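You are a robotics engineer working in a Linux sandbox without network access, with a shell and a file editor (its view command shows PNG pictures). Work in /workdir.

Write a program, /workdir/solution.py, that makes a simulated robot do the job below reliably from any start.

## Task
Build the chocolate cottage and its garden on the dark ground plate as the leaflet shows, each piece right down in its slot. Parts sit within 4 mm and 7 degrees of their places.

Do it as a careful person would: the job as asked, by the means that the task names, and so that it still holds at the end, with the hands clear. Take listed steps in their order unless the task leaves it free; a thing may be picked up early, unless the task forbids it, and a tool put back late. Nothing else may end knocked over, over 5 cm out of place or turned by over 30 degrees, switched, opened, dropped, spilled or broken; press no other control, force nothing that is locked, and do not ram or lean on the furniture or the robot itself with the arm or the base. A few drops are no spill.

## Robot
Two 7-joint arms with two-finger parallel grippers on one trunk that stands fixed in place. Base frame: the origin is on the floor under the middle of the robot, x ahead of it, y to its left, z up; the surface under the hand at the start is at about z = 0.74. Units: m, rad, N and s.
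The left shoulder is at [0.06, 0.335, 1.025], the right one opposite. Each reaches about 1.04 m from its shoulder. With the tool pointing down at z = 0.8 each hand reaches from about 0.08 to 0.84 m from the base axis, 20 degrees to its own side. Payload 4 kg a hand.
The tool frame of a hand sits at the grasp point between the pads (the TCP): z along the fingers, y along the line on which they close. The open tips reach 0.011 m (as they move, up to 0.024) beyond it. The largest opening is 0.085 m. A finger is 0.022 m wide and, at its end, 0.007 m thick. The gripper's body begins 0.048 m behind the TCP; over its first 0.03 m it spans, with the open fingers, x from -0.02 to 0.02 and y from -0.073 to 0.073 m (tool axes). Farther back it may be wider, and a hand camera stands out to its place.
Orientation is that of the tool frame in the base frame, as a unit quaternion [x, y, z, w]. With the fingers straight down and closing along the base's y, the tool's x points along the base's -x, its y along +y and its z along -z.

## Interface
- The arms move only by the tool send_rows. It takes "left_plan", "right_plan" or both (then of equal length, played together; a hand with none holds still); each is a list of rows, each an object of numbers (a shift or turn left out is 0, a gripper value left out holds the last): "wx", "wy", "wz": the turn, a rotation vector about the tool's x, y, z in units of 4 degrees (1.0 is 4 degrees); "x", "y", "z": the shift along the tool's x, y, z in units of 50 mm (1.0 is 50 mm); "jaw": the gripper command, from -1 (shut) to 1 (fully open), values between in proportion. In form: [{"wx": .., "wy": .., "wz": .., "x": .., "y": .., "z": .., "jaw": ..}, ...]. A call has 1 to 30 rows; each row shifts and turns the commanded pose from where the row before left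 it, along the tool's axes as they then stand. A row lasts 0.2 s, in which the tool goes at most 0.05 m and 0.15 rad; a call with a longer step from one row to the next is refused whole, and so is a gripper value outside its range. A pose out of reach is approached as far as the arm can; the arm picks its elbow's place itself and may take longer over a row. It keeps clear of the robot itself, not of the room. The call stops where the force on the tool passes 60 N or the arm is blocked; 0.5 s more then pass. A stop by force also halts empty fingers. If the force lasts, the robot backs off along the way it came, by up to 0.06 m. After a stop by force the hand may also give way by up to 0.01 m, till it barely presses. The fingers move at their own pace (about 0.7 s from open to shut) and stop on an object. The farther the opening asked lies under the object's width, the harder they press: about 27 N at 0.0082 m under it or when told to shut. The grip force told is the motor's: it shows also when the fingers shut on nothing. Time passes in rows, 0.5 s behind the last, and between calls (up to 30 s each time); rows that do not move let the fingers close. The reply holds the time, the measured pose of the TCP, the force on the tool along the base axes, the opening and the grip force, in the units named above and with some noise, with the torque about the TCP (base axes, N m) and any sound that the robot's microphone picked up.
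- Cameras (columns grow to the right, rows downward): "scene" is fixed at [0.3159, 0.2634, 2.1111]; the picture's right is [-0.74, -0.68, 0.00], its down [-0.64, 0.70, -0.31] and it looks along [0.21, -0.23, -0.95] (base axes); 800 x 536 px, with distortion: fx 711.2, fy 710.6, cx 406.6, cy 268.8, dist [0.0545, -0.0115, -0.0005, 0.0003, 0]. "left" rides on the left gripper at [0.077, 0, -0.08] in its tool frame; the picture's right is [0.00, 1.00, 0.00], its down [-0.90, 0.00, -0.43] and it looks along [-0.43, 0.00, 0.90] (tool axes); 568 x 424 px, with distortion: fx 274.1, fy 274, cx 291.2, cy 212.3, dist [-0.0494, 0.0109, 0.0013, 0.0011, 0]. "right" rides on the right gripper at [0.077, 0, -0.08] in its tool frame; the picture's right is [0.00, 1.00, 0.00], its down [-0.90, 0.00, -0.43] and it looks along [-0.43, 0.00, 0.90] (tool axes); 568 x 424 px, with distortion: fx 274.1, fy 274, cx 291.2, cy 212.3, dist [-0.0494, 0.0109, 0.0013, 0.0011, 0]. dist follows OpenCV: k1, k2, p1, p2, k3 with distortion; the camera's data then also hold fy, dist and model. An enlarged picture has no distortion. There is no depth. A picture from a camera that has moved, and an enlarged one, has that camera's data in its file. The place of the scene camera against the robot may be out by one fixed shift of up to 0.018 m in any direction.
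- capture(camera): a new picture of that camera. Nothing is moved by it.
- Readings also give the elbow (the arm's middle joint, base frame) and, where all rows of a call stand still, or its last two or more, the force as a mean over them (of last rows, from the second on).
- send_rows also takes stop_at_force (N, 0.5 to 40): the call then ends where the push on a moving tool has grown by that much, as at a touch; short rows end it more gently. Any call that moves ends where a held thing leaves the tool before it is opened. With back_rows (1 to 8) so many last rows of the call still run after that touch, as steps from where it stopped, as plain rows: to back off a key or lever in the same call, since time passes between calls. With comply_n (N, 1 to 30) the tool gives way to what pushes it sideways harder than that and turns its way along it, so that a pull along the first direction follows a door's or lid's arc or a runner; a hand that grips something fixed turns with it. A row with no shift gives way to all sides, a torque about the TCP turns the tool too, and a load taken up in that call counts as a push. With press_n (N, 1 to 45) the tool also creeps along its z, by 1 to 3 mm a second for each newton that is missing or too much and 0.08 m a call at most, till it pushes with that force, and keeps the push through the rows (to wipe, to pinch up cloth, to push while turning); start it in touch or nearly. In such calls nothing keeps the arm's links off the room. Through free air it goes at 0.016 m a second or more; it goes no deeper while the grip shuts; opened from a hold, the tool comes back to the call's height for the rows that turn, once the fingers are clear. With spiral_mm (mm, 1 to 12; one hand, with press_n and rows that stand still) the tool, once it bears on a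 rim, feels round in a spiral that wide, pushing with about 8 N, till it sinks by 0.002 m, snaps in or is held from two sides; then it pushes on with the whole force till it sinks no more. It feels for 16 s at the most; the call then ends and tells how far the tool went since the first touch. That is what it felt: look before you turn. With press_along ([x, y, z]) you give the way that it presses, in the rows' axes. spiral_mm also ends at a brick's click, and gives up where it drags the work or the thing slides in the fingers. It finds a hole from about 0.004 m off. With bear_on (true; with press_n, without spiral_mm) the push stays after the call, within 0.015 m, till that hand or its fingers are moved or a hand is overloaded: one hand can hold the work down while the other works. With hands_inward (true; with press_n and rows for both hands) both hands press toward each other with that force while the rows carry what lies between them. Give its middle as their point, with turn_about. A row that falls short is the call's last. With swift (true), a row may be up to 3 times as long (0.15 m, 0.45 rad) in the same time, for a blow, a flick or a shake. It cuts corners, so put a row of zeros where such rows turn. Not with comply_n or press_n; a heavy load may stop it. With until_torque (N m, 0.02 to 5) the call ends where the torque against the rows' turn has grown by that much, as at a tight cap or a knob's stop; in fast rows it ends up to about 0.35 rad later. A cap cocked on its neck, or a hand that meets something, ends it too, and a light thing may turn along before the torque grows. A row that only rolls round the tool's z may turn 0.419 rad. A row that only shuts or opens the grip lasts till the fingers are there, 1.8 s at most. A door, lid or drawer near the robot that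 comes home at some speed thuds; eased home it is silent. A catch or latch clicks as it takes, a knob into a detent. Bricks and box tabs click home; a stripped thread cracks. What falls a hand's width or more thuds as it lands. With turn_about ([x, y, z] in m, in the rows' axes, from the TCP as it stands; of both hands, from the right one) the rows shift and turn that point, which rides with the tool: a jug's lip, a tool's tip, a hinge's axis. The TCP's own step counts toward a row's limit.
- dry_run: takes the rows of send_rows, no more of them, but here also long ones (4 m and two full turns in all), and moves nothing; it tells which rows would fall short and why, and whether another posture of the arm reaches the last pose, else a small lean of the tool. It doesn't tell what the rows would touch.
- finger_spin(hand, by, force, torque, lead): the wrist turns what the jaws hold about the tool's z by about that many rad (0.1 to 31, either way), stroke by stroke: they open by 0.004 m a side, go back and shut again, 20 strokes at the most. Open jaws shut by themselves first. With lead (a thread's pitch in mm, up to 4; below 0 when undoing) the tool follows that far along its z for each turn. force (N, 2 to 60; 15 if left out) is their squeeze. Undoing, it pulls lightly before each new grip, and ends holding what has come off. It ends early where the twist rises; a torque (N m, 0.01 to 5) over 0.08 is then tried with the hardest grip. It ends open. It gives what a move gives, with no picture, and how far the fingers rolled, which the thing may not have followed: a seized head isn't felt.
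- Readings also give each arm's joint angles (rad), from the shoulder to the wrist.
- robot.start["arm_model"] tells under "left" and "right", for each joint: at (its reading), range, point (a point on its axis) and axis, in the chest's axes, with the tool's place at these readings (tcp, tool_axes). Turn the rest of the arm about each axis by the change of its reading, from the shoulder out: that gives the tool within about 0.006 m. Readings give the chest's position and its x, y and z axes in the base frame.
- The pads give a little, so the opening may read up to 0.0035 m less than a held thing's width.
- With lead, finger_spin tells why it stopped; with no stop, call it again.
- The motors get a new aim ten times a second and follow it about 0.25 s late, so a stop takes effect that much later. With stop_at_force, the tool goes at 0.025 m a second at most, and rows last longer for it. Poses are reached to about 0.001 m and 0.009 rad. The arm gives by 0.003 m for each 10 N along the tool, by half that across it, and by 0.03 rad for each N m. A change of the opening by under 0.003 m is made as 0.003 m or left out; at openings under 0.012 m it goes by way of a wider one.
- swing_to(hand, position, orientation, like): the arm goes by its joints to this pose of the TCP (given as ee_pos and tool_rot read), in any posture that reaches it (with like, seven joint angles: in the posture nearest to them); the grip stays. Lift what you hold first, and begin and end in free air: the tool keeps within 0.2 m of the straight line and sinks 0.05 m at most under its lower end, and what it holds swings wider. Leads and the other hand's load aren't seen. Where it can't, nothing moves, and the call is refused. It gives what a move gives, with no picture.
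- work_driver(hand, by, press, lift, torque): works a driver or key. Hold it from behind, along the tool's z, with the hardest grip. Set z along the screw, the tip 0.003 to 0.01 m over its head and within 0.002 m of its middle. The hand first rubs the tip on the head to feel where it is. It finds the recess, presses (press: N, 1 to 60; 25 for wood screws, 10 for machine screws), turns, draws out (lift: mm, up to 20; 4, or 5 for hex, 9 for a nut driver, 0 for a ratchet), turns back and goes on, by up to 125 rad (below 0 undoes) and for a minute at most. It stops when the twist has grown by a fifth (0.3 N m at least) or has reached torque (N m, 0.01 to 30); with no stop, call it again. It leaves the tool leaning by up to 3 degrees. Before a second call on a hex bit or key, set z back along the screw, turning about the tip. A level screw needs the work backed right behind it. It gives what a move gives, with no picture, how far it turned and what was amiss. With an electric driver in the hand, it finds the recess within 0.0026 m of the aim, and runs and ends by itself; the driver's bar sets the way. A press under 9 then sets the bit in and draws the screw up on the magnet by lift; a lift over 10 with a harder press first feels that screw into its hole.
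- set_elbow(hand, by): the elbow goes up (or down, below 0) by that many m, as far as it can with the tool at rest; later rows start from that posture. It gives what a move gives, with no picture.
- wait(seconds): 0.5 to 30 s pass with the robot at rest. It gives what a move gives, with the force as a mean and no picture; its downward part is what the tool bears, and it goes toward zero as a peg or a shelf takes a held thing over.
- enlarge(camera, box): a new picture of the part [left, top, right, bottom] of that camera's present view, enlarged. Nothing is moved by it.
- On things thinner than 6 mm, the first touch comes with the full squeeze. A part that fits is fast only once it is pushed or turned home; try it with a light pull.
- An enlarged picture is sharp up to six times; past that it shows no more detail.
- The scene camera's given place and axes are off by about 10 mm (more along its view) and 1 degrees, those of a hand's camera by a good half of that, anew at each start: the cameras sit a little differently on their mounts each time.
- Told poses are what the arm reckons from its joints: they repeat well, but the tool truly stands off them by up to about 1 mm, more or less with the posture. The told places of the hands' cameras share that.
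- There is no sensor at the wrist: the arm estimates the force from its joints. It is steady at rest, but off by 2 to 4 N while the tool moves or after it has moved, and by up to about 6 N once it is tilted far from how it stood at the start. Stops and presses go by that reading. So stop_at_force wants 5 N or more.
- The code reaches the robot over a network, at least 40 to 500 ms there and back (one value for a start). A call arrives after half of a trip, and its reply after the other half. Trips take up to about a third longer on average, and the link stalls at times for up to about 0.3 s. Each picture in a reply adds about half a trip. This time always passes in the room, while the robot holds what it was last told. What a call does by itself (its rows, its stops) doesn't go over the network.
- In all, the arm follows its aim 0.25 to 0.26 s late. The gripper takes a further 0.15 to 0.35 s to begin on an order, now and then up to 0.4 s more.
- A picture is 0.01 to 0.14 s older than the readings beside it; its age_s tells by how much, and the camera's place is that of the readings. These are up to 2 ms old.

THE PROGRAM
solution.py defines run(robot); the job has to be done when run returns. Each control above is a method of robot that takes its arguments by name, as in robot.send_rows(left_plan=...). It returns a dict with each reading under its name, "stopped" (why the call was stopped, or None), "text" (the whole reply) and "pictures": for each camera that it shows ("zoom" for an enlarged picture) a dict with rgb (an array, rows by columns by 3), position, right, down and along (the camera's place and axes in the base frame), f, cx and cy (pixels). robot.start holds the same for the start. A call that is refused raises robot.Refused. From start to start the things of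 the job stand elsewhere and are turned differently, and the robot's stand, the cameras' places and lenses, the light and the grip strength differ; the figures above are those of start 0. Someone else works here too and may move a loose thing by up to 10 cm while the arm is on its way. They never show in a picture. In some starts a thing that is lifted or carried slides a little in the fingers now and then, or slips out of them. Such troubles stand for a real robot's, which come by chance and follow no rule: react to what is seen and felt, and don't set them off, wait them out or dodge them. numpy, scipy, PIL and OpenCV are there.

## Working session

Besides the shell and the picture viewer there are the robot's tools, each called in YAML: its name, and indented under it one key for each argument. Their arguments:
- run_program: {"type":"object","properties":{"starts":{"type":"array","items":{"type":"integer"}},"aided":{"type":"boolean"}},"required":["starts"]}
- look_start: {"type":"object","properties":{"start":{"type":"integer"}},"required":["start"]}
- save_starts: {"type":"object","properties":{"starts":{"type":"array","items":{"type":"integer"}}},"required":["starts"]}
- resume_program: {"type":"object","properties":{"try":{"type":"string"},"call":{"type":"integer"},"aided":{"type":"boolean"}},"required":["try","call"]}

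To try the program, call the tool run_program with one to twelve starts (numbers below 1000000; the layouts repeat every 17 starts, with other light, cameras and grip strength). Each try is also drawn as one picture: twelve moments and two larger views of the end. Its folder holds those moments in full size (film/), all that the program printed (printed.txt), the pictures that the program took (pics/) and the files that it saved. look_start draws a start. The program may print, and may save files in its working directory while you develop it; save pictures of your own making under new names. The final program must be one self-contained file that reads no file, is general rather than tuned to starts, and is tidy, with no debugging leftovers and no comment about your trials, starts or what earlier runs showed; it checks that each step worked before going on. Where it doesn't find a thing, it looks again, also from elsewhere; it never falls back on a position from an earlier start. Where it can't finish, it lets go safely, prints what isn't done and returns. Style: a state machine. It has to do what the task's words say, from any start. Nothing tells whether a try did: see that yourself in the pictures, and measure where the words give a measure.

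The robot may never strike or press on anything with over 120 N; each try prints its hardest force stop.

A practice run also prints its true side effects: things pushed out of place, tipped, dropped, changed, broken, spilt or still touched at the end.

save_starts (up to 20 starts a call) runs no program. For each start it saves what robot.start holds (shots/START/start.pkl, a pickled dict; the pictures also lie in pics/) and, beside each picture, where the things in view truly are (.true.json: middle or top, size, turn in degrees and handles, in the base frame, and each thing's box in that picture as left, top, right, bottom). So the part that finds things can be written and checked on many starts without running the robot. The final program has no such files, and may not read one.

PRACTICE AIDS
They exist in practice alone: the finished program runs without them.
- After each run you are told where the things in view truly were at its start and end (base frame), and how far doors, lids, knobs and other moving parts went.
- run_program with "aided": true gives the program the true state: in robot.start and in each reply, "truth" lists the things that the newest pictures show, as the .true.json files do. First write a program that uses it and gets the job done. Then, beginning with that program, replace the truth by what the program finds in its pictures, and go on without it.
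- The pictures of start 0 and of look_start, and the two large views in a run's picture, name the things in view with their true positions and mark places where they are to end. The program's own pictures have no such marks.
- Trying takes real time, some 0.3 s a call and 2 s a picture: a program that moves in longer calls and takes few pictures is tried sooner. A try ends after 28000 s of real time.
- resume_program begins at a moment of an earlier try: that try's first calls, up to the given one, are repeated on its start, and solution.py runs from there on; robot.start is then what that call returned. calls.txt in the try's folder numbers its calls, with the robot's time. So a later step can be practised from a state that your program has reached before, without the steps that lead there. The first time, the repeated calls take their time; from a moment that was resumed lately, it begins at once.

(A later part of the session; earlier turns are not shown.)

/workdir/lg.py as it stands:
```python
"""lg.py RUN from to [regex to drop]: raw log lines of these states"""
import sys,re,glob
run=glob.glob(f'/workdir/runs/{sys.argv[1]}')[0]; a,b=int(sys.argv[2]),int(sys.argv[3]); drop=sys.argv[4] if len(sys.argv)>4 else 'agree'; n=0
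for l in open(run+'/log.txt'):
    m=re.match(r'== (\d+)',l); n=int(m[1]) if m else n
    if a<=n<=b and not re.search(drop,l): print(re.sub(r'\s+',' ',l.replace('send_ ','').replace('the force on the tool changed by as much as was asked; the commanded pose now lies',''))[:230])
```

```bash
cd /workdir; python3 sm.py '030_start*' | cut -c1-230 | head -150
```

```text
# 030_start65
 1SURVEY
2 back gable t109: 2.6 l w8 60 0 131 -> l w8 60 0 40  5.7 | 43/1.7 A 12/0.4 I -1/0.7 SEAT[-0.03 0.04 -0.35 -0.01 0.02 -0.18]
10 front gable t163: 1.2 l w8 30 0 131 -> l w8 30 0 116  0.9 |* !!12 SETBACK the gable slipped out of the left hand 13RECOVER
14 front gable t186: 15SURVEY
16 front gable t258: 17INSPECT
18 front gable t315: 1.2 l w8 30 0 132 -> l w8 30 0 116  1.0 | 116/1.1 A 11/0.7 I* 6/0.8 -0/0.7 SEAT[ 0.09 0.02 -0.18 0.01 -0.05 0.17]
26 right wall t385: 1.7 l w8 30 0 83 -> l w8 30 0 116  5.3 | 125/2.9 A 67/1.1 68/0.6 I 61/0.5 A 62/0.6 I 55/0.9 A 55/0.7 I 12/1.0 A 12/0.4 I -0/0.3 SEAT[-0.08 0.24 -0.07 -0.03 0. -0.08]
40 left wall t468: 1.2 l w8 30 0 72 -> l w8 30 0 116  1.8 | 124/2.8 A 66/0.8 67/0.6 I 62/0.4 A 61/0.4 I 56/0.4 A 55/0.5 I 11/1.0 A 11/0.3 I -0/0.4 SEAT[-0.11 0.19 -0.04 -0.02 -0.03 -0.02]
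54 chimney t543: 2.1 l w20 45 0 72 -> l w20 45 0 116  5.3 | 116/1.4 A 11/0.8 12/1.1 11/0.3 I 1/0.8 SEAT[ 0.08 -0.02 0. 0.09 0.01 0. ]
62 door t625: 2.0 l w26 15 0 70 -> l w26 15 0 131  3.2 | 130/0.7 A 11/0.5 I -1/0.2 SEAT[-0.05 0. 0.02 0.06 -0.01 -0.1 ]
70 right roof t681: 1.4 r w57 15 0 125 -> r w57 42 35 72  2.0 | 84/1.8 A 17/1.2 I 0/1.0 SEAT[-0.19 -0.42 -0.06 -0.08 0.15 0.08]
78 left roof t742: 9.0 r w57 15 0 70 -> r w57 15 0 125 RELAY [ 680. -460.] 2.5 | 81SET_DOWN
82 left roof t791: 5.5 r w57 30 0 125 -> r w57 48 35 72  0.8 | 87/1.3 A 17/0.9 I 1/1.3 SEAT[-0.15 0.41 0.04 -0. -0.05 0.03]
90 chimney top t860: 2.9 l w17 45 0 70 -> l w17 45 0 40  9.6 | 39/2.2 A 12/0.6 I 0/0.6 SEAT[ 0.16 0.42 0.08 -0.04 0.11 0.01]
98 wafer roll t938: 4.0 r w11 30 0 70 -> r w11 30 0 40  4.1 | 44/2.0 A 12/1.0 I 4/0.4 SEAT[ 0.01 0.27 0.03 -0.02 0.06 -0. ]
106 toadstool stalk t1016: 1.6 r w14 30 0 70 -> r w14 30 0 139  10.6 | 139/0.7 A 13/0.8 12/0.2 I 1/0.3 1/0.4 SEAT[ 0.03 0.28 0.05 -0.07 -0.03 0.02]
114 lower tree half t1093: 1.9 r w6 45 0 121 -> r w6 45 0 128  3.2 | 126/1.9 A 12/0.8 11/0.6 I -0/0.4 SEAT[-0.02 -0.02 -0.07 -0.05 0.03 0.27]
122 toadstool hat t1163: 4.5 l w36 45 0 70 -> l w36 45 35 114  6.1 | 114/1.4 A 11/0.1 I -1/0.5 SEAT[ 0.07 0.09 -0.11 0.03 0. 0. ]
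130 upper tree half t1249: 2.4 r w6 30 0 70 -> r w6 30 0 128  3.5 | 126/1.8 A 90/1.1 89/0.7 I 46/1.1 A 46/0.2
137 upper tree half t1326: 7.0 r - -> l w6 45 0 128 MEET [695. 123. 797.] 3.5 | 128/1.5 A 89/1.1 90/0.6 I 47/0.8 A 47/0.4 I 10/0.6 A I 0/0.4 SEAT[-0.04 0.08 -0.06 -0. -0.04 0.1 ]
148 middle fence t1424: 1.2 r w46 0 0 70 -> r w46 0 0 121  4.0 | 121/0.7 A 12/0.3 I 0/0.6 SEAT[-0.14 0.01 0.36 0.04 0.11 0.06]
156 left fence t1493: 0.7 r w6 15 0 70 -> r w6 15 0 121  3.2 | 119/0.7 A 11/0.7 I 0/0.6 SEAT[ 0.02 0.02 0.23 0.03 0.05 -0.02]
164 right fence t1548: 0.7 r w6 15 0 70 -> r w6 15 0 131  4.8 | 131/1.2 A 12/0.7 I 1/0.7 SEAT[-0.16 0.14 0.19 0.05 0.03 0.15]
172  t1596: 173INSPECT
# 030_start66
 1SURVEY
2 back gable t106: 4.1 l w8 45 0 131 -> r w8 45 0 40 MEET [710.  13. 819.] 12.3 | 61/0.9 A 11/0.2 I -1/0.6 SEAT[-0.01 0.09 -0.37 -0.05 0.04 0.04]
11 front gable t207: 1.5 l w8 45 0 131 -> l w8 45 0 116  1.1 | 115/1.4 A 12/0.8 12/0.4 I -0/0.2 SEAT[-0.18 0.04 -0.2 -0.06 -0.02 0.12]
19 right wall t278: 1.5 l w8 30 0 83 -> l w8 30 0 116  4.3 | 119/2.5 A 67/0.3 I 62/1.1 A 61/0.8 62/0.3 I 55/1.1 A 56/0.8 55/0.6 I 12/0.7 A 12/0.7 I -0/0.2 SEAT[ 0.04 0.13 -0.12 -0.08 0.02 -0.1 ]
33 left wall t376: 1.2 l w8 30 0 72 -> l w8 30 0 116  2.6 | 128/2.8 A 67/0.6 I 62/0.5 A 61/0.6 I 56/0.8 A 55/1.2 55/0.5 I 12/0.5 A I 0/0.2 SEAT[ 0.11 0.12 -0.04 -0.01 0.03 -0.01]
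47 chimney t463: 1.9 l w20 45 0 72 -> l w20 45 0 116  3.7 | 116/1.0 A 13/0.7 I* 9/0.7 A 11/1.3 12/0.4 I 1/0.6 SEAT[-0.11 0.15 -0.01 -0.11 -0.09 0. ]
57 door t558: 2.0 l w26 15 0 70 -> l w26 15 0 131  3.2 | 130/1.0 A 12/0.9 12/0.7 I -0/0.3 SEAT[-0.13 0.05 -0.02 -0.02 -0.04 -0.19]
65 right roof t619: 1.6 r w57 15 0 111 -> r w57 42 35 72  1.9 | !!67 SETBACK the roof is no longer where it was 68RECOVER
69 right roof t641: 70SURVEY
71 right roof t653: 2.1 r w57 15 0 70 -> r w57 42 35 72  3.9 | 95/0.9 A 16/0.6 I 1/0.6 SEAT[-0.21 -0.23 0.01 -0.01 -0.07 0.07]
79 left roof t727: 10.7 r w57 15 0 125 -> l w57 67 35 72 MEET [710.  95. 848.] 1.4 | 90/2.0 A 16/0.6 I 0/0.5 SEAT[ 0.23 0.34 -0.13 0.01 -0.2 0.02]
88 chimney top t842: 2.7 l w17 45 0 70 -> l w17 45 0 40  6.2 | 41/1.1 A 13/0.5 I -0/0.6 SEAT[ 0.26 0.2 0.1 -0. 0.04 -0. ]
96 wafer roll t936: 3.1 r w11 15 0 125 -> r w11 15 0 40  4.1 | 43/2.2 A 12/0.6 I 5/0.6 SEAT[-0.03 0.15 -0.11 -0.06 -0.03 -0. ]
104 toadstool stalk t1006: 1.8 r w14 30 0 70 -> r w14 30 0 139  13.5 | 140/0.2 A 12/0.5 I* 0/0.9 SEAT[ 0.21 0. 0.04 -0. 0.01 0.01]
112 lower tree half t1087: 1.5 r w6 45 0 121 -> r w6 45 0 128  1.9 | 127/0.4 A 11/0.8 12/1.1 12/0.4 I -1/0.3 SEAT[-0.07 0.03 -0.06 -0.08 0.02 0.07]
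120 toadstool hat t1164: 3.8 r w36 45 0 70 -> r w36 45 0 114  6.6 | 114/0.8 A 10/0.4 I -1/0.2 SEAT[ 0.1 -0.08 0.01 0. -0.01 0.01]
128 upper tree half t1252: 2.5 r w6 30 0 70 -> r w6 30 0 128  2.2 | 126/1.4 A 89/0.3 I 45/0.3 A I 12/0.7 A I -1/0.3 SEAT[ 0.1 0.27 -0.19 0.04 -0.04 0.01]
140 middle fence t1341: 1.3 r w46 15 0 70 -> r w46 15 0 121  4.1 | 120/1.5 A 12/0.6 I 1/1.3 SEAT[-0.17 0.11 0.14 -0.04 -0. 0.03]
148 left fence t1403: 0.8 r w6 15 0 70 -> r w6 15 0 121  1.7 | 121/1.3 A 11/0.6 I 1/0.2 SEAT[-0.1 0.1 0.15 0. -0.02 -0.08]
156 right fence t1464: 0.6 r w6 15 0 70 -> r w6 15 0 131  5.3 | 130/0.8 A 12/0.8 12/0.8 I 0/0.4 SEAT[ 0.11 0.01 0.18 0.05 0.06 -0.06]
164  t1534: 165INSPECT
# 030_start67
 1SURVEY
2 back gable t86: 4.0 l w8 45 0 131 -> r w8 45 0 40 MEET [665.  14. 820.] 18.3 | 62/0.5 A 12/0.5 I -1/0.6 SEAT[ 0.16 -0.12 -0.27 0.05 0.04 0.28]
11 front gable t186: 2.0 l w76 30 35 131 -> l w76 30 35 116  0.8 | 114/2.1 A 11/0.1 I -1/0.6 SEAT[-0.08 -0.06 -0.24 -0.08 0.02 0.01]
19 right wall t251: 1.3 l w8 30 0 83 -> l w8 30 0 116  3.6 | 129/3.3 A 67/1.0 67/1.2 67/0.7 I 61/0.5 A 62/0.8 61/0.8 I 55/1.0 A 55/0.8 55/0.5 I 12/0.2 A I -0/0.4 SEAT[ 0.01 0.1 -0. -0.03 0.03 -0.08]
33 left wall t331: 1.0 l w8 30 0 72 -> l w8 30 0 116  1.6 | 122/3.8 A 67/0.6 I 61/0.7 A 61/0.5 I 56/0.2 A 56/0.6 I 10/0.6 A I 0/0.2 SEAT[ 0.02 0.15 0.04 -0.06 0.04 0.09]
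47 chimney t397: 1.4 l w20 30 0 72 -> l w20 30 0 116  4.7 | 117/1.9 A 12/0.9 12/0.8 I 1/0.1 SEAT[ 0.13 0.05 -0.04 0. -0.01 -0.01]
55 door t454: 1.7 l w26 15 0 70 -> l w26 15 0 131  3.7 | 131/1.6 A 12/0.8 10/0.5 I -0/0.3 SEAT[-0.07 -0.25 0.02 0.08 -0.02 -0.21]
63 right roof t525: 1.6 r w57 15 0 125 -> r w57 42 35 72  2.1 | 86/2.1 A 16/0.5 I 0/0.7 SEAT[-0. -0.14 -0.07 -0.16 0.13 0.02]
71 left roof t588: 6.8 r w57 30 0 70 -> r w57 30 0 70 RELAY [550.  60.] 9.1 | 74SET_DOWN
75 left roof t642: 3.3 l w57 15 0 70 -> l w57 42 35 72  2.1 | 72/1.4 A 17/0.3 I 1/1.2 SEAT[-0.09 0.03 0.03 -0.22 -0.02 -0.06]
83 chimney top t706: 2.0 l w17 45 0 70 -> l w17 45 0 40  3.3 | 40/1.9 A 13/0.5 I 0/0.4 SEAT[ 0.18 -0.18 0.1 0.02 -0.02 -0. ]
91 wafer roll t783: 3.3 r w11 15 0 70 -> r w11 15 0 40  4.4 | 44/0.6 A 12/0.3 I 5/0.3 SEAT[ 0.06 0.26 0.06 -0.03 -0.02 -0.01]
99 toadstool stalk t851: 2.2 r w14 30 0 70 -> r w14 30 0 139  17.2 | 140/1.6 A 12/0.9 11/1.0 11/0.6 I -0/0.6 SEAT[ 0.09 0.09 0.08 -0.02 -0.01 0.02]
107 lower tree half t935: 1.5 r w6 45 0 121 -> r w6 45 0 128  1.5 | 127/0.4 A 12/0.7 I -0/0.8 SEAT[-0.04 -0.15 -0.03 -0.02 -0.01 0.13]
115 toadstool hat t1004: 3.9 r w36 45 0 70 -> r w36 45 0 114  7.4 | 114/1.4 A 11/0.8 I -0/0.5 SEAT[ 0.09 -0.11 -0.04 0. 0.01 -0. ]
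123 upper tree half t1077: 2.8 r w6 30 0 70 -> r w6 30 0 128  3.6 | 127/1.7 A 90/0.5 I 46/0.5 A I 10/0.2 A I -0/0.4 SEAT[ 0.18 0.06 -0.19 0.08 0.08 -0.08]
135 middle fence t1163: 1.5 r w46 15 0 70 -> r w46 15 0 121  3.1 | 126/1.4 A 12/0.4 I 0/0.7 SEAT[-0.23 0.11 0.19 0.04 -0.06 -0.01]
143 left fence t1218: 0.9 r w6 15 0 70 -> r w6 15 0 121  3.0 | 120/0.5 A 12/0.6 I 1/0.4 SEAT[-0.15 -0.09 0.12 0.03 -0.11 0.08]
151 right fence t1283: 0.7 r w6 15 0 70 -> r w6 15 0 131  2.2 | 131/0.7 A 12/0.9 11/0.5 I 0/0.6 SEAT[-0.15 -0.08 0.19 0.02 -0.05 0.1 ]
159  t1332: 160INSPECT
# 030_start68
 1SURVEY
2 back gable t92: 4.7 l w8 30 0 131 -> r w8 60 0 40 MEET [665. -29. 822.] 11.8 | 42/1.3 A 11/0.8 13/0.5 I -1/0.4 SEAT[-0.09 -0.22 -0.27 -0.04 0.01 0.12]
11 front gable t192: 1.8 l w8 45 0 131 -> l w8 45 0 116  1.2 | 115/1.8 A 12/0.7 I -0/0.2 SEAT[-0.13 0.18 -0.31 0.01 0.04 -0.02]
19 right wall t250: 2.0 l w8 30 0 83 -> l w8 30 0 116  4.9 | 118/4.7 A 67/0.7 I 61/0.8 A 62/0.9 61/0.5 I 56/0.2 A 55/0.7 I 12/0.7 A 11/0.5 I -0/0.4 SEAT[ 0.13 0.14 -0.13 0.12 -0.01 0.15]
33 left wall t332: 1.2 l w8 30 0 72 -> l w8 30 0 116  3.1 | 119/3.3 A 67/0.7 I 62/0.7 A 61/0.5 I 56/0.8 A 56/0.8 55/0.3 I 11/0.6 A 11/0.5 I 0/0.8 SEAT[-0.11 0.24 0. 0.1 -0.02 0.22]
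47 chimney t405: 2.0 l w20 45 0 72 -> l w20 45 0 116  5.0 |
49 chimney t434: 2.0 l w20 45 0 72 -> l w20 45 0 116  3.9 | 117/1.7 A 12/0.7 I* 8/0.8 0/1.3 SEAT[-0.21 -0.19 0.02 0.09 -0.22 -0.02]
57 door t505: 2.3 l w26 15 0 70 -> l w26 15 0 131  4.0 | 130/2.4 A 17/36.0
62 door t549: !!62 SETBACK no grip takes the door to its place 63RECOVER*
64 door t573: 65SURVEY
66 door t636: 2.4 l w26 16 0 70 -> l w26 15 0 131  3.2 |* !!69 SETBACK the door slipped out of the left hand 70RECOVER
71 door t671: 72SURVEY
73 door t753: 74INSPECT
75 door t815: 2.3 r w26 15 0 107 -> r w26 15 0 131  3.3 | 130/0.3 A 12/0.6 I* -1/0.4 SEAT[ 0.12 -0.15 0.03 0.02 0.04 0.18]
83 right roof t872: 1.5 r w57 15 0 111 -> r w57 42 35 72  2.6 | 85/3.3 A 16/1.0 I 0/0.4 SEAT[-0.1 -0.27 -0.16 -0.14 0.16 0.11]
91 left roof t925: 6.7 r w57 30 0 70 -> r w57 30 0 70 RELAY [570.  70.] 6.9 | 94SET_DOWN*
95 left roof t979: 3.6 l w57 15 0 70 -> l w57 42 0 72  1.7 | 78/1.8 A 16/0.9 I 1/1.3 SEAT[ 0.27 0.09 0.21 -0.04 0.01 0.15]
103 chimney top t1044: 2.0 l w17 45 0 70 -> l w17 45 0 40  10.2 | 39/1.6 A 13/0.8 I 0/0.4 SEAT[-0.1 -0.13 -0.22 -0.01 -0.04 -0. ]
111 wafer roll t1129: 3.2 r w11 15 0 70 -> r w11 15 0 40  3.8 | 43/2.5 A 12/0.5 I 4/0.5 SEAT[ 0.1 0.2 -0.13 0.05 0.1 0. ]
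119 toadstool stalk t1196: 1.9 r w14 30 0 70 -> r w14 30 0 139  12.0 | 138/1.8 A 12/0.5 I 1/0.4 SEAT[ 0.24 0.04 0.05 -0.01 0.01 -0. ]
127 lower tree half t1264: 1.9 r w6 45 0 121 -> r w6 45 0 128  1.3 | 128/3.4 A 12/0.4 I -1/0.5 SEAT[-0.05 -0.19 -0.15 0.1 0. 0.36]
135 toadstool hat t1328: 4.1 r w36 45 0 70 -> r w36 45 35 114  7.1 | 113/1.0 A 10/1.5 I -0/1.0 SEAT[-0.29 0.14 -0. -0.01 -0.02 -0. ]
143 upper tree half t1407: 2.6 r w6 30 0 70 -> r w6 30 0 128  2.3 | 127/3.6 A 87/2.9 90/0.7 I 47/0.7 A 47/0.7 I 12/0.7 A 11/0.5 I -0/0.3 SEAT[ 0.24 0.28 -0.24 -0.18 0.06 -0.04]
155 middle fence t1501: 1.3 r w46 15 0 70 -> r w46 15 0 121  3.9 | 121/2.2 A 12/0.9 12/1.0 12/0.4 I 0/0.7 SEAT[ 0.1 -0.22 0.23 0.02 -0.06 -0. ]
163 left fence t1570: 0.8 r w6 15 0 70 -> r w6 15 0 121  2.2 | 121/1.9 A 12/1.0 11/0.3 I 0/0.5 SEAT[-0.18 0.08 0.16 0.01 -0.04 0.15]
171 right fence t1624: 0.7 r w6 15 0 70 -> r w6 15 0 131  4.2 | 120/5.1 A 12/1.2 11/0.3 I 0/0.4 SEAT[0.07 0.13 0.19 0.03 0.12 0.29]
179  t1671: 180INSPECT
# 030_start69
 1SURVEY
2 back gable t95: 0.9 l w8 30 0 131 -> l w8 30 0 40  3.6 | 43/0.9 A 12/0.9 11/0.3 I -1/0.4 SEAT[ 0.11 -0.06 -0.31 0.05 0.03 0.05]
10 front gable t145: 1.4 l w8 15 0 131 -> l w8 15 0 116  1.4 | 116/1.4 A 11/0.9 12/0.3 I -0/0.4 SEAT[ 0.11 0.03 -0.23 -0.01 -0.03 0.03]
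18 right wall t209: 3.1 l w8 45 0 83 -> l w8 45 0 116  7.5 | 133/1.4 A 67/1.1 67/1.0 66/0.9 I 61/0.5 A 62/1.2 61/0.3 I 56/0.4 A 56/0.5 I 12/0.6 A I -0/0.5 SEAT[ 0.14 -0.25 0.02 0.05 -0. -0.17]
32 left wall t304: 1.5 l w8 30 0 72 -> l w8 30 0 116  4.0 | 128/3.1 A 67/0.5 I 60/0.4 A 62/0.7 I 55/0.6 A 55/0.4 I 12/0.5 A I 0/0.1 SEAT[ 0.01 0.16 0.01 -0.02 0.01 0.05]
46 chimney t381: 1.2 l w20 45 0 72 -> l w20 45 0 116  7.5 | 118/2.6 A 11/0.5 I -0/0.3 SEAT[ 0.11 0.11 -0.1 -0.09 -0.13 0.13]
54 door t442: 2.7 l w26 15 0 70 -> l w26 15 0 131  4.0 | 130/2.3 A 12/0.8 12/0.4 I* 6/0.6 -1/0.5 SEAT[ 0.03 0.19 -0.04 -0. -0. -0.25]
62 right roof t508: 1.8 r w57 30 0 70 -> r w57 48 35 72  1.7 | 82/0.8 A 17/0.1 I 1/0.5 SEAT[-0.22 0.12 0.85 0.03 -1.36 -0.11]
70 left roof t567: 7.0 r w57 30 0 70 -> r w57 30 0 80 RELAY [ 570. -120.] 11.0 | 73SET_DOWN
74 left roof t618: 4.1 l w57 0 0 80 -> l w57 40 0 72  2.8 | 73/1.3 A 16/0.7 I 1/1.4 SEAT[ 0.15 0.21 -0.09 -0.09 -0.16 -0.02]
82 chimney top t682: 1.8 l w17 45 0 70 -> l w17 45 0 40  8.2 | 41/1.3 A 13/0.8 I 0/0.9 SEAT[-0.26 0.2 0.17 -0.02 -0.06 0. ]
90 wafer roll t751: 3.3 r w11 15 0 70 -> r w11 15 0 40  3.9 | 45/2.8 A 12/1.0 I 4/0.5 SEAT[ 0.04 -0.2 -0.14 0.06 0.01 0. ]
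98 toadstool stalk t826: 1.9 r w14 30 0 70 -> r w14 30 0 139  14.8 | 139/2.0 A 11/1.4 12/0.5 I 1/0.5 SEAT[ 0.02 0.03 0.04 -0.01 -0.03 -0.01]
106 lower tree half t912: 4.0 r w6 45 0 121 -> l w6 60 0 128 MEET [665. 123. 795.] 2.6 | 127/1.6 A 11/0.9 11/0.5 I -1/0.6 SEAT[ 0.15 0.14 -0.34 0.11 -0.01 0.05]
115 toadstool hat t1009: 4.9 r w36 45 0 70 -> r w36 45 35 114  6.4 | 114/2.0 A 11/1.0 I -0/0.7 SEAT[ 0.24 -0.16 -0. -0.01 0.01 -0.01]
123 upper tree half t1087: 2.2 r w6 30 0 70 -> r w6 30 0 128  2.2 | 127/0.7 A 89/0.7 I 46/0.5 A I 11/0.4 A I -0/0.6 SEAT[ 0.04 0.27 -0.22 -0.02 0.06 -0.07]
135 middle fence t1168: 1.4 r w46 0 0 70 -> r w46 0 0 121  5.0 | 121/1.6 A 11/1.0 12/0.8 I -1/0.9 SEAT[ 0.12 0.03 0.03 -0.04 -0.02 -0.08]
143 left fence t1222: 0.8 r w6 15 0 70 -> r w6 15 0 121  2.5 | 121/0.5 A 11/0.8 12/0.8 I 1/0.3 SEAT[-0.02 0.06 0.32 0.02 0.14 -0.24]
151 right fence t1281: 1.2 r w46 0 0 70 -> r w46 0 0 131  6.1 | 129/0.9 A 13/0.8 11/0.9 I 0/0.6 SEAT[-0.12 -0. 0.12 0.08 0.05 0.13]
159  t1339: 160INSPECT
# 030_start70
 1SURVEY
2 back gable t90: 2.1 l w8 45 0 131 -> l w8 45 0 40  3.6 | 49/1.3 A 11/1.3 12/0.6 I -1/0.6 SEAT[-0.03 -0.05 -0.3 0. -0.11 0.15]
10 front gable t144: 0.8 l w8 30 0 131 -> l w8 30 0 116  0.8 | 115/1.0 A 11/0.8 12/0.7 I -0/0.6 SEAT[-0.09 -0.06 -0.2 -0.02 0.03 0.16]
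18 right wall t199: 1.8 l w8 30 0 83 -> l w8 30 0 116  5.0 | 121/2.7 A 66/1.1 68/0.8 I 61/0.6 A 62/1.0 61/0.9 I 55/0.7 A 56/1.2 56/0.7 I 12/1.1 A 12/0.9 11/1.0 12/0.7 I -0/0.3 SEAT[-0.1 0.19 -0.11 -0.01 -0.04 -0.01]
32 left wall t293: 1.2 l w8 30 0 72 -> l w8 30 0 116  3.2 | 124/2.5 A 66/0.9 67/0.9 67/1.2 67/0.5 I 61/0.6 A 62/0.6 I 55/1.1 A 55/0.5 I 12/1.1 A 12/0.7 I -0/0.3 SEAT[ 0.12 0.13 -0.02 0.01 0. -0.04]
46 chimney t378: 2.1 l w20 45 0 72 -> l w20 45 0 116  5.4 | 117/1.3 A 11/0.5 I 0/0.6 SEAT[-0.22 -0.08 0.11 0.02 0. 0.11]
54 door t440: 2.0 l w26 15 0 70 -> l w26 15 0 131  3.2 | 131/1.5 A 12/1.5 11/0.2 I -0/0.7 SEAT[-0.12 0.14 -0.01 -0.05 -0.05 -0.1 ]
62 right roof t507: 1.5 r w57 15 0 70 -> r w57 42 35 72  2.6 |* !!64 SETBACK the roof slipped out of the right hand 65RECOVER
66 right roof t548: 67SURVEY
68 right roof t632: 69INSPECT
70 right roof t687: 1.5 r w57 15 0 111 -> r w57 42 35 72  2.0 | 84/1.4 A 17/0.5 I 0/0.5 SEAT[-0.11 -0.04 0.03 -0.13 -0.02 0.09]
78 left roof t746: 9.2 r w57 60 0 70 -> l w57 40 0 72 MEET [665.  76. 846.] 4.1 | 91/1.5 A 17/0.6 I 0/1.1 SEAT[ 0.04 -0.08 0.19 0.14 -0.18 0.24]
87 chimney top t870: 2.2 l w17 45 0 70 -> l w17 45 0 40  4.4 | 40/0.7 A 13/0.5 I -1/0.1 SEAT[-0.03 -0.23 0.07 0.01 -0.03 0. ]
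95 wafer roll t949: 3.1 r w11 15 0 125 -> r w11 15 0 40  4.4 | 43/1.0 A 12/0.4 I 4/0.4 SEAT[-0.07 -0.26 0.12 -0.02 -0.1 0.01]
103 toadstool stalk t1024: 1.9 r w14 30 0 70 -> r w14 30 0 139  15.3 | 139/1.5 A 13/1.2 12/0.4 I 1/0.8 SEAT[-0.12 -0.06 0.03 -0. -0.06 0.01]
111 lower tree half t1106: 2.2 r w6 45 0 121 -> r w6 45 0 128  3.6 | 128/1.3 A 12/1.6 12/0.7 I -0/0.6 SEAT[ 0.02 -0.18 -0.07 0.03 0.03 0.35]
119 toadstool hat t1180: 4.6 l w36 45 0 70 -> l w36 45 35 114  6.3 | 113/1.8 A 11/1.2 I -1/1.3 SEAT[ 0.45 0.24 0.04 -0. 0. 0.01]
127 upper tree half t1264: 2.5 r w6 30 0 70 -> r w6 30 0 128  2.3 | 128/0.6 A 89/0.6 I 46/1.2 A 47/0.9 46/0.6 I 10/0.4 A I -0/0.1 SEAT[ 0.11 -0.05 -0.23 0.1 -0.02 -0.13]
139 middle fence t1354: 1.3 r w46 0 0 70 -> r w46 0 0 121  4.2 | 121/1.0 A 11/0.9 12/0.6 I -1/0.4 SEAT[-0.16 -0.07 0.29 -0.05 -0.08 0.05]
147 left fence t1409: 0.8 r w6 15 0 70 -> r w6 15 0 121  2.8 | 122/0.9 A 12/0.9 12/0.7 I 0/0.3 SEAT[-0.04 0.11 0.29 0.02 0.09 0.16]
155 right fence t1477: 0.7 r w6 15 0 70 -> r w6 15 0 131  5.0 | 131/1.6 A 12/0.3 I 0/0.3 SEAT[-0.1 0.17 0.09 0.04 0.07 0.04]
163  t1527: 164INSPECT
# 030_start71
 1SURVEY
2 back gable t93: 2.3 l w8 60 0 131 -> l w8 60 0 40  5.8 | 43/1.4 A 11/1.5 11/1.0 11/0.8 I -1/0.6 SEAT[-0.15 -0.1 -0.22 -0.24 0. 0.11]
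10 front gable t152: 1.1 l w8 30 0 131 -> l w8 30 0 116  1.0 | 115/2.4 A 12/0.7 I -0/0.5 SEAT[ 0.06 0.05 -0.14 0.05 0.03 0.09]
18 right wall t210: 2.7 l w8 45 0 83 -> l w8 45 0 116  7.1 | 133/2.7 A 67/0.3 I 62/0.4 A 62/0.7 I 54/0.7 A 55/0.8 56/0.6 I 11/0.8 A I -0/0.4 SEAT[-0.05 0.03 -0.1 0.01 -0.02 0.27]
32 left wall t301: 1.4 l w8 30 0 72 -> l w8 30 0 116  3.4 | 129/2.6 A 67/0.4 I 61/0.9 A 62/0.7 I 55/0.5 A 55/0.4 I 12/0.3 A I -0/0.4 SEAT[-0.07 0.21 0.03 0.04 0.03 0.14]
46 chimney t381: 2.3 r w20 45 0 72 -> r w20 45 0 116  10.2 | 117/2.4 A 12/0.8 12/1.4 12/0.6 I 1/0.5 SEAT[ 0.14 -0.04 0.18 -0.02 -0.04 0.13]
54 door t464: 2.7 r w26 15 0 70 -> r w26 15 0 131  4.1 | 131/1.3 A 12/0.9 12/0.2 I -0/0.8 SEAT[ 0.06 0.09 0.02 -0.04 0.02 0.29]
62 right roof t534: 1.5 r w57 15 0 111 -> r w57 42 35 72  1.6 | 82/1.0 A 17/1.0 I 1/0.9 SEAT[-0.05 0.42 0.05 -0. -0.09 -0.02]
70 left roof t591: 5.9 r w57 15 0 125 -> r w57 15 0 80 RELAY [570. -40.] 10.1 | 73SET_DOWN*
```

View /workdir/runs/030_start72/film.png

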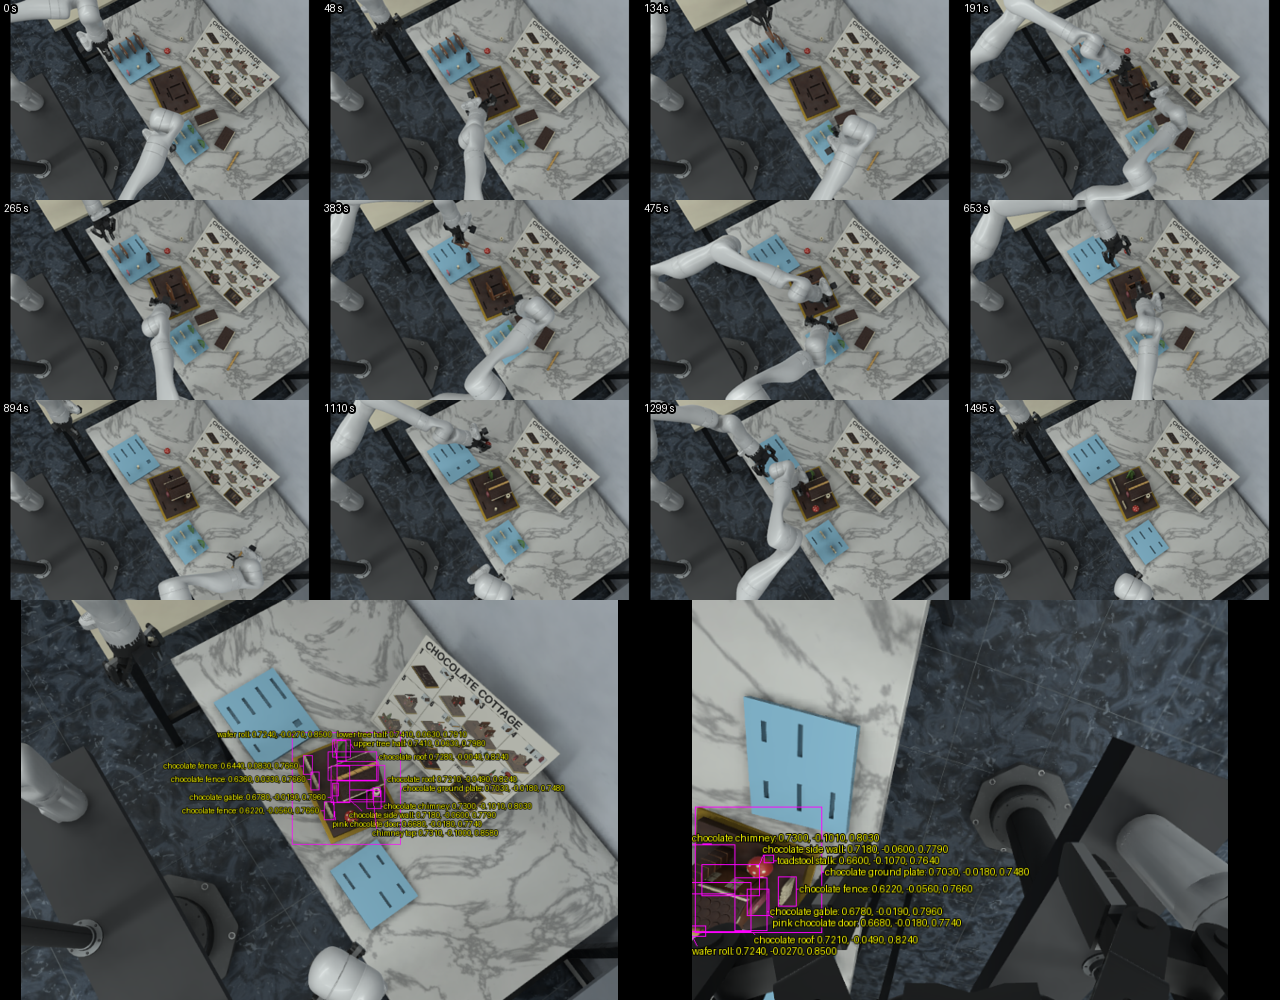

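```bash
cd /workdir; python3 sm.py '030_start72' | cut -c1-260 | head -8; python3 lg.py 030_start72 1 400 | grep -E "MEASURE|^==" | awk '/^==/{s=$2" "$3" "$4; next} {n=split($0,a,"plate"); print s, $3, $5, a[2]}' | awk '{x=$(NF-2); gsub(/\[/,"",x); if (p!="" && (x-p>0.6||p-x>0.6)) print; p=x}'; echo; python3 lg.py 030_start68 59 70 | cut -c1-190
```

```text
# 030_start72
 1SURVEY
2 back gable t93: 4.0 l w8 45 0 131 -> r w8 45 0 40 MEET [665.  13. 819.] 18.5 | 60/0.7 A 12/0.6 I -1/0.4 SEAT[ 0.12 -0.07 -0.34 0. 0.05 0.09]
11 front gable t197: 1.6 l w8 45 0 131 -> l w8 45 0 116  0.9 | 116/0.3 A 11/0.8 11/0.3 I -0/0.5 SEAT[ 0.11 -0.05 -0.23 0.03 -0.01 0.11]
19 right wall t256: 1.2 l w8 30 0 83 -> l w8 30 0 116  4.4 | 112/8.4 A 67/0.6 I 61/1.0 A 62/0.8 61/0.9 61/0.8 I 55/0.6 A 56/1.0 56/0.8 I 11/0.8 A 11/0.8 12/0.6 I -0/0.2 SEAT[ 0.02 0.23 -0.08 -0.01 0.02 -0.02]
33 left wall t348: 1.0 l w8 30 0 72 -> l w8 30 0 116  3.5 | 122/3.6 A 67/0.7 I 61/0.5 A 61/0.5 I 55/0.7 A 56/0.8 56/0.5 I 10/0.5 A I 0/0.3 SEAT[-0.05 0.1 -0.05 -0.03 0.04 0.07]
47 chimney t425: 1.3 l w20 30 0 72 -> l w20 30 0 116  4.9 | 117/2.9 A 11/2.4 12/0.8 I* 7/0.7 5/0.8 A 5/0.8 12/0.2 I -0/0.7 SEAT[ 0.06 0.01 -0.01 0.04 -0.07 -0.07]
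57 door t507: 1.7 l w26 15 0 70 -> l w26 15 0 131  3.6 | 130/2.2 A 12/0.3 I* 7/0.3* 7/0.3 A 12/0.3 I* 7/0.3 3/9.0 A 9/2.9 9/2.5 12/1.3 11/0.2 I -0/0.1 SEAT[-0.02 -0.15 -0.06 0.02 -0.01 -0.38]
24 INSERT [right 61.4 1.01  [706.9 -16.83 -99.7 ] 
25 ALIGN [right 61.4 0.93  [706.85 -17. -99.71] 
26 INSERT [right 55.3 0.56  [706.83 -16.95 -99.7 ] 
27 ALIGN [right 55.7 1.00  [706.97 -16.96 -99.67] 
28 INSERT [right 11.4 0.75  [706.99 -16.96 -99.7 ] 
29 ALIGN [right 11.4 0.75  [707.21 -17.04 -99.67] 
36 CARRY [left 121.8 3.64  [706.94 -17.14 -99.7 ] 
39 ALIGN [left 61.3 0.46  [706.37 -17.46 -99.72] 
42 INSERT [left 10.4 0.50  [706.79 -17.39 -99.7 ] 
44 INSERT [left 0.0 0.32  [706.91 -17.46 -99.72] 
51 ALIGN [chimney] 10.8 2.40  [707.14 -17.25 -99.7 ] 
51 ALIGN [chimney] 11.6 0.85  [707.17 -17.2 -99.69] 
53 ALIGN [chimney] 12.1 0.17  [707.06 -17.3 -99.7 ] 
54 INSERT [chimney] -0.2 0.67  [707.18 -17.46 -99.71] 
62 INSERT [door] 7.2 0.32  [707.18 -17.6 -99.7 ] 
63 ALIGN [door] 12.0 0.32  [707.26 -17.41 -99.69] 
65 ALIGN [door] 8.7 2.90  [703.59 -17.44 -99.28] 
97 CARRY [wafer 43.7 0.76  [703.23 -17.01 -99.17] 
123 INSERT [toadstool -0.9 0.64  [702.22 -18.17 -99.1 ] 
129 CARRY [upper 126.0 2.87  [702.77 -17.2 -99.11] 
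132 ALIGN [upper 47.3 0.61  [702.97 -16.66 -99.1 ] 
133 INSERT [upper 11.7 0.71  [703.05 -16.76 -99.14] 
143 INSERT [middle 0.3 0.58  [703.01 -17.63 -99.2 ] 
150 ALIGN [left 12.5 0.15  [702.68 -17.1 -99.23] 
151 INSERT [left 0.6 0.36  [702.74 -17.32 -99.3 ] 
157 CARRY [right 131.0 1.35  [702.84 -17.62 -99.15] 

== 59 PICK [door] call 298 t 515 cpu 87 
 299 l n1 jaw [553.4 198.3 897. ] F [ 1. 2. -0.] open 38.4 0.1 t 516 
 300 l n2 [565.3 199.7 854.5] F [-0. 3. 1.] open 38.4 0.1 t 517 
 301 l n8 [565.2 199.5 824.8] F [-0. 2. 1.] open 38.4 0.1 t 519 
 303 l n12 [565.5 199.6 784.2] F [1. 2. 3.] open 38.4 0.1 t 522 
 304 l n1 jaw [565.5 199.7 784.2] F [1. 2. 2.] open 25.6 14.9 t 524 
 308 l n4 [565.5 199.3 804.4] F [-0. 2. -1.] open 25.6 14.6 t 528 
 309 l n2 [565.2 200.5 854.8] F [1. 2. 1.] open 25.6 14.8 t 529 
== 60 CARRY [door] call 309 t 529 cpu 87 
 310 swing l n0 [601. 146.5 823.5] F [1. 2. 2.] open 25.6 14.8 t 530 dq 0.01 
 311 swing l n0 [636.9 55.6 910.8] F [-0. 2. 0.] open 25.6 15.0 t 532 dq 0.06 
 312 swing l n0 [674.1 -70. 919. ] F [1. 2. 1.] open 25.6 14.8 t 534 dq 0.08 
 MEASURE h 130.0 stray 2.39 off [ -2.1 -0.99 129.98 0.7 -0.13 0.28] inhand [-1.03 -0.05 1.14 -0.1 0.31 -0.08] plate [722.37 -69.57 -95.27] 
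== 61 ALIGN [door] call 314 t 534 cpu 89 
 315 l n1 [674.8 -72.1 919.4] F [1. 2. 0.] open 25.6 14.8 t 536 
 316 l n30 [674.5 -71.7 801.8] F [0. 3. 2.] open 25.6 14.2 t 543 
 317 l n1 [675.1 -72.3 800.6] F [-1. 3. 2.] open 25.6 14.1 t 544 
 MEASURE h 16.7 stray 35.99 off [ 0.13 -34.7 34.82 -61.8 -0.25 0.24] inhand [ 9.1 -0.45 -10.7 -0.28 -61.41 -0.41] plate [722.47 -69.33 -95.24] 
 320 l n4 [675.2 -72.2 821.2] F [-0. 2. 1.] open 25.6 15.0 t 548 
 321 l n4 [675.1 -72. 918. ] F [-1. 1. 0.] open 25.6 14.7 t 549 
== 62 CHOOSE [door] call 321 t 549 cpu 91 
 SETBACK no grip takes the door to its place 
== 63 RECOVER [door] call 321 t 549 cpu 97 
 322 swing l n0 [687.8 64.1 895.6] F [1. 3. 1.] open 25.6 14.4 t 558 dq 0.07 
 323 swing l n0 [699. 119.9 906.8] F [1. 0. 1.] open 25.6 14.6 t 559 dq 0.07 
 324 l n1 [699.9 120. 907.2] F [ 2. -0. 1.] open 25.6 14.8 t 560 
 325 l n30 [698.7 119.9 788.3] F [0. 3. 2.] open 25.6 14.6 t 566 
 326 l n11 [699.6 119.7 780.2] F [1. 2. 4.] open 25.6 14.5 t 568 STOP stopped in row 5 (left hand): on the row's line, as far along as th 
 327 l n1 jaw [699.6 119.6 780.1] F [2. 2. 3.] open 38.0 0.0 t 569 
 328 l n10 [691.7 121. 829. ] F [ 2. 1. -0.] open 38.0 0.0 t 572 
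 329 l n3 [691.7 119.8 906.9] F [1. 2. 1.] open 38.0 0.0 t 573 
== 64 CHOOSE [door] call 329 t 573 cpu 98 
== 65 SURVEY [door] call 329 t 573 cpu 98 
 330 l n1 jaw [691.8 119.9 906.9] F [1. 2. 1.] open 84.8 0.0 t 574 
 331 swing l n0 [548.9 112.2 924.7] F [0. 2. 0.] open 84.8 0.0 t 582 dq 0.04 
 333 l n6 [ 448.4 157.9 1033.9] F [1. 2. 0.] open 84.8 0.1 t 584 
 334 swing l n0 [692.8 271.7 923.9] F [ 1. 2. -1.] open 84.8 0.1 t 594 dq 0.01 
 336 swing r n0 [695.6 -27. 914.7] F [ 1. 1. -1.] open 85.2 0.0 t 596 dq 0.07 
 338 swing l n0 [688.9 167.4 978.4] F [-0. 2. 2.] open 84.8 0.0 t 600 dq 0.00 
 340 swing r n0 [ 399.2 -400.2 1020.3] F [-0. 0. -0.] open 85.2 0.1 t 610 dq 0.07 
 341 swing l n0 [660. 14.4 904.5] F [-0. 3. 2.] open 84.8 0.0 t 617 dq 0.02 
 343 l n5 [545.1 75.9 924.7] F [1. 3. 1.] open 84.8 0.1 t 618 
 344 swing l n0 [ 501.4 201.9 1013.4] F [-0. 1. 1.] open 84.8 0.1 t 623 dq 0.02 
 345 l n6 [607.1 170. 903.9] F [-0. 1. 2.] open 84.8 0.1 t 625 
 347 l n3 [558.2 185.8 953.5] F [1. 3. 0.] open 84.8 0.1 t 626 
 348 swing l n0 [692.1 153.1 917.4] F [0. 2. 1.] open 84.8 0.0 t 636 dq 0.02 
 ground plate [722.5 -69.3 749.9] yaw -95.2 tilt 0.0 
 house rack [643. 276.6 747.4] yaw -81.9 tilt 0.0 
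 garden rack [ 607.8 -327.5 747.4] yaw -98.0 tilt 0.0 
 roof [ 789.9 -273.7 750.1] yaw -93.2 tilt 0.0 
 roof [ 833. -379.2 750.1] yaw -111.2 tilt 0.0 
 wafer roll [ 727.3 -506.8 746.9] yaw 61.3 tilt 90.0 
 toadstool hat [803.3 168. 750.9] yaw 0.9 tilt 0.0 
 chimney top [791. 295.1 750.5] yaw -0.2 tilt 0.0 
 door [711.3 119.3 767.2] yaw -94.7 tilt 0.6 
 level 0.7413660782181477 [ 8.37 0.77 4.23 0.33 -0.49 1.02] [-5.61 5.07 -2.69 0.1 -0.37 -0.28] 
== 66 CHOOSE [door] call 349 t 636 cpu 110 
 PLAN 2.4 left w26 tilt 16 back 0 rise 70 -> left w26 tilt 15 back 0 rise 131 cpu 3.2 
== 67 LOCATE [door] call 349 t 636 cpu 113 
 350 swing l n0 [686.7 120.6 895. ] F [-0. 2. 2.] open 84.8 0.0 t 646 dq 0.05 
 351 l n1 [685.6 121.7 892.9] F [0. 1. 0.] open 84.8 0.1 t 646 
 AT door [712.6 119.4 767.2] yaw -95.3 tilt 0.6 
== 68 PICK [door] call 352 t 646 cpu 113 
 353 l n1 jaw [686.6 121.4 893.2] F [0. 1. 1.] open 38.0 0.1 t 648 
 354 l n2 [699.9 120.7 849.2] F [1. 1. 1.] open 38.0 0.1 t 649 
 355 l n8 [699.5 121.1 820.6] F [0. 2. 3.] open 38.0 0.1 t 651 
 357 l n12 [699.8 120.6 780.3] F [-0. 2. 1.] open 38.0 0.0 t 654 
 358 l n1 jaw [699.9 120.7 780.2] F [-0. 2. 1.] open 25.6 14.6 t 656 
 362 l n4 [699.8 120. 801.1] F [ 2. 3. -0.] open 25.6 15.2 t 660 
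 363 l n2 [699.8 121. 849.9] F [ 1. 2. -1.] open 25.6 14.8 t 661 
== 69 CARRY [door] call 363 t 661 cpu 113 
 364 swing l n0 [691.4 93. 856.9] F [1. 3. 1.] open 25.6 14.9 t 662 dq 0.05 
 365 swing l n0 [683.3 29.2 911.5] F [ 1. 2. -0.] open 25.6 15.2 t 664 dq 0.07 
 366 swing l n0 [682.4 -13. 915.6] F [-1. 0. 0.] open 22.0 0.0 t 665 STOP stopped (left hand): the held thing left the tool; the commanded pose is now the measured one heard: thud dq 0.21 
 SETBACK the door slipped out of the left hand 
== 70 RECOVER [door] call 369 t 668 cpu 113 
```

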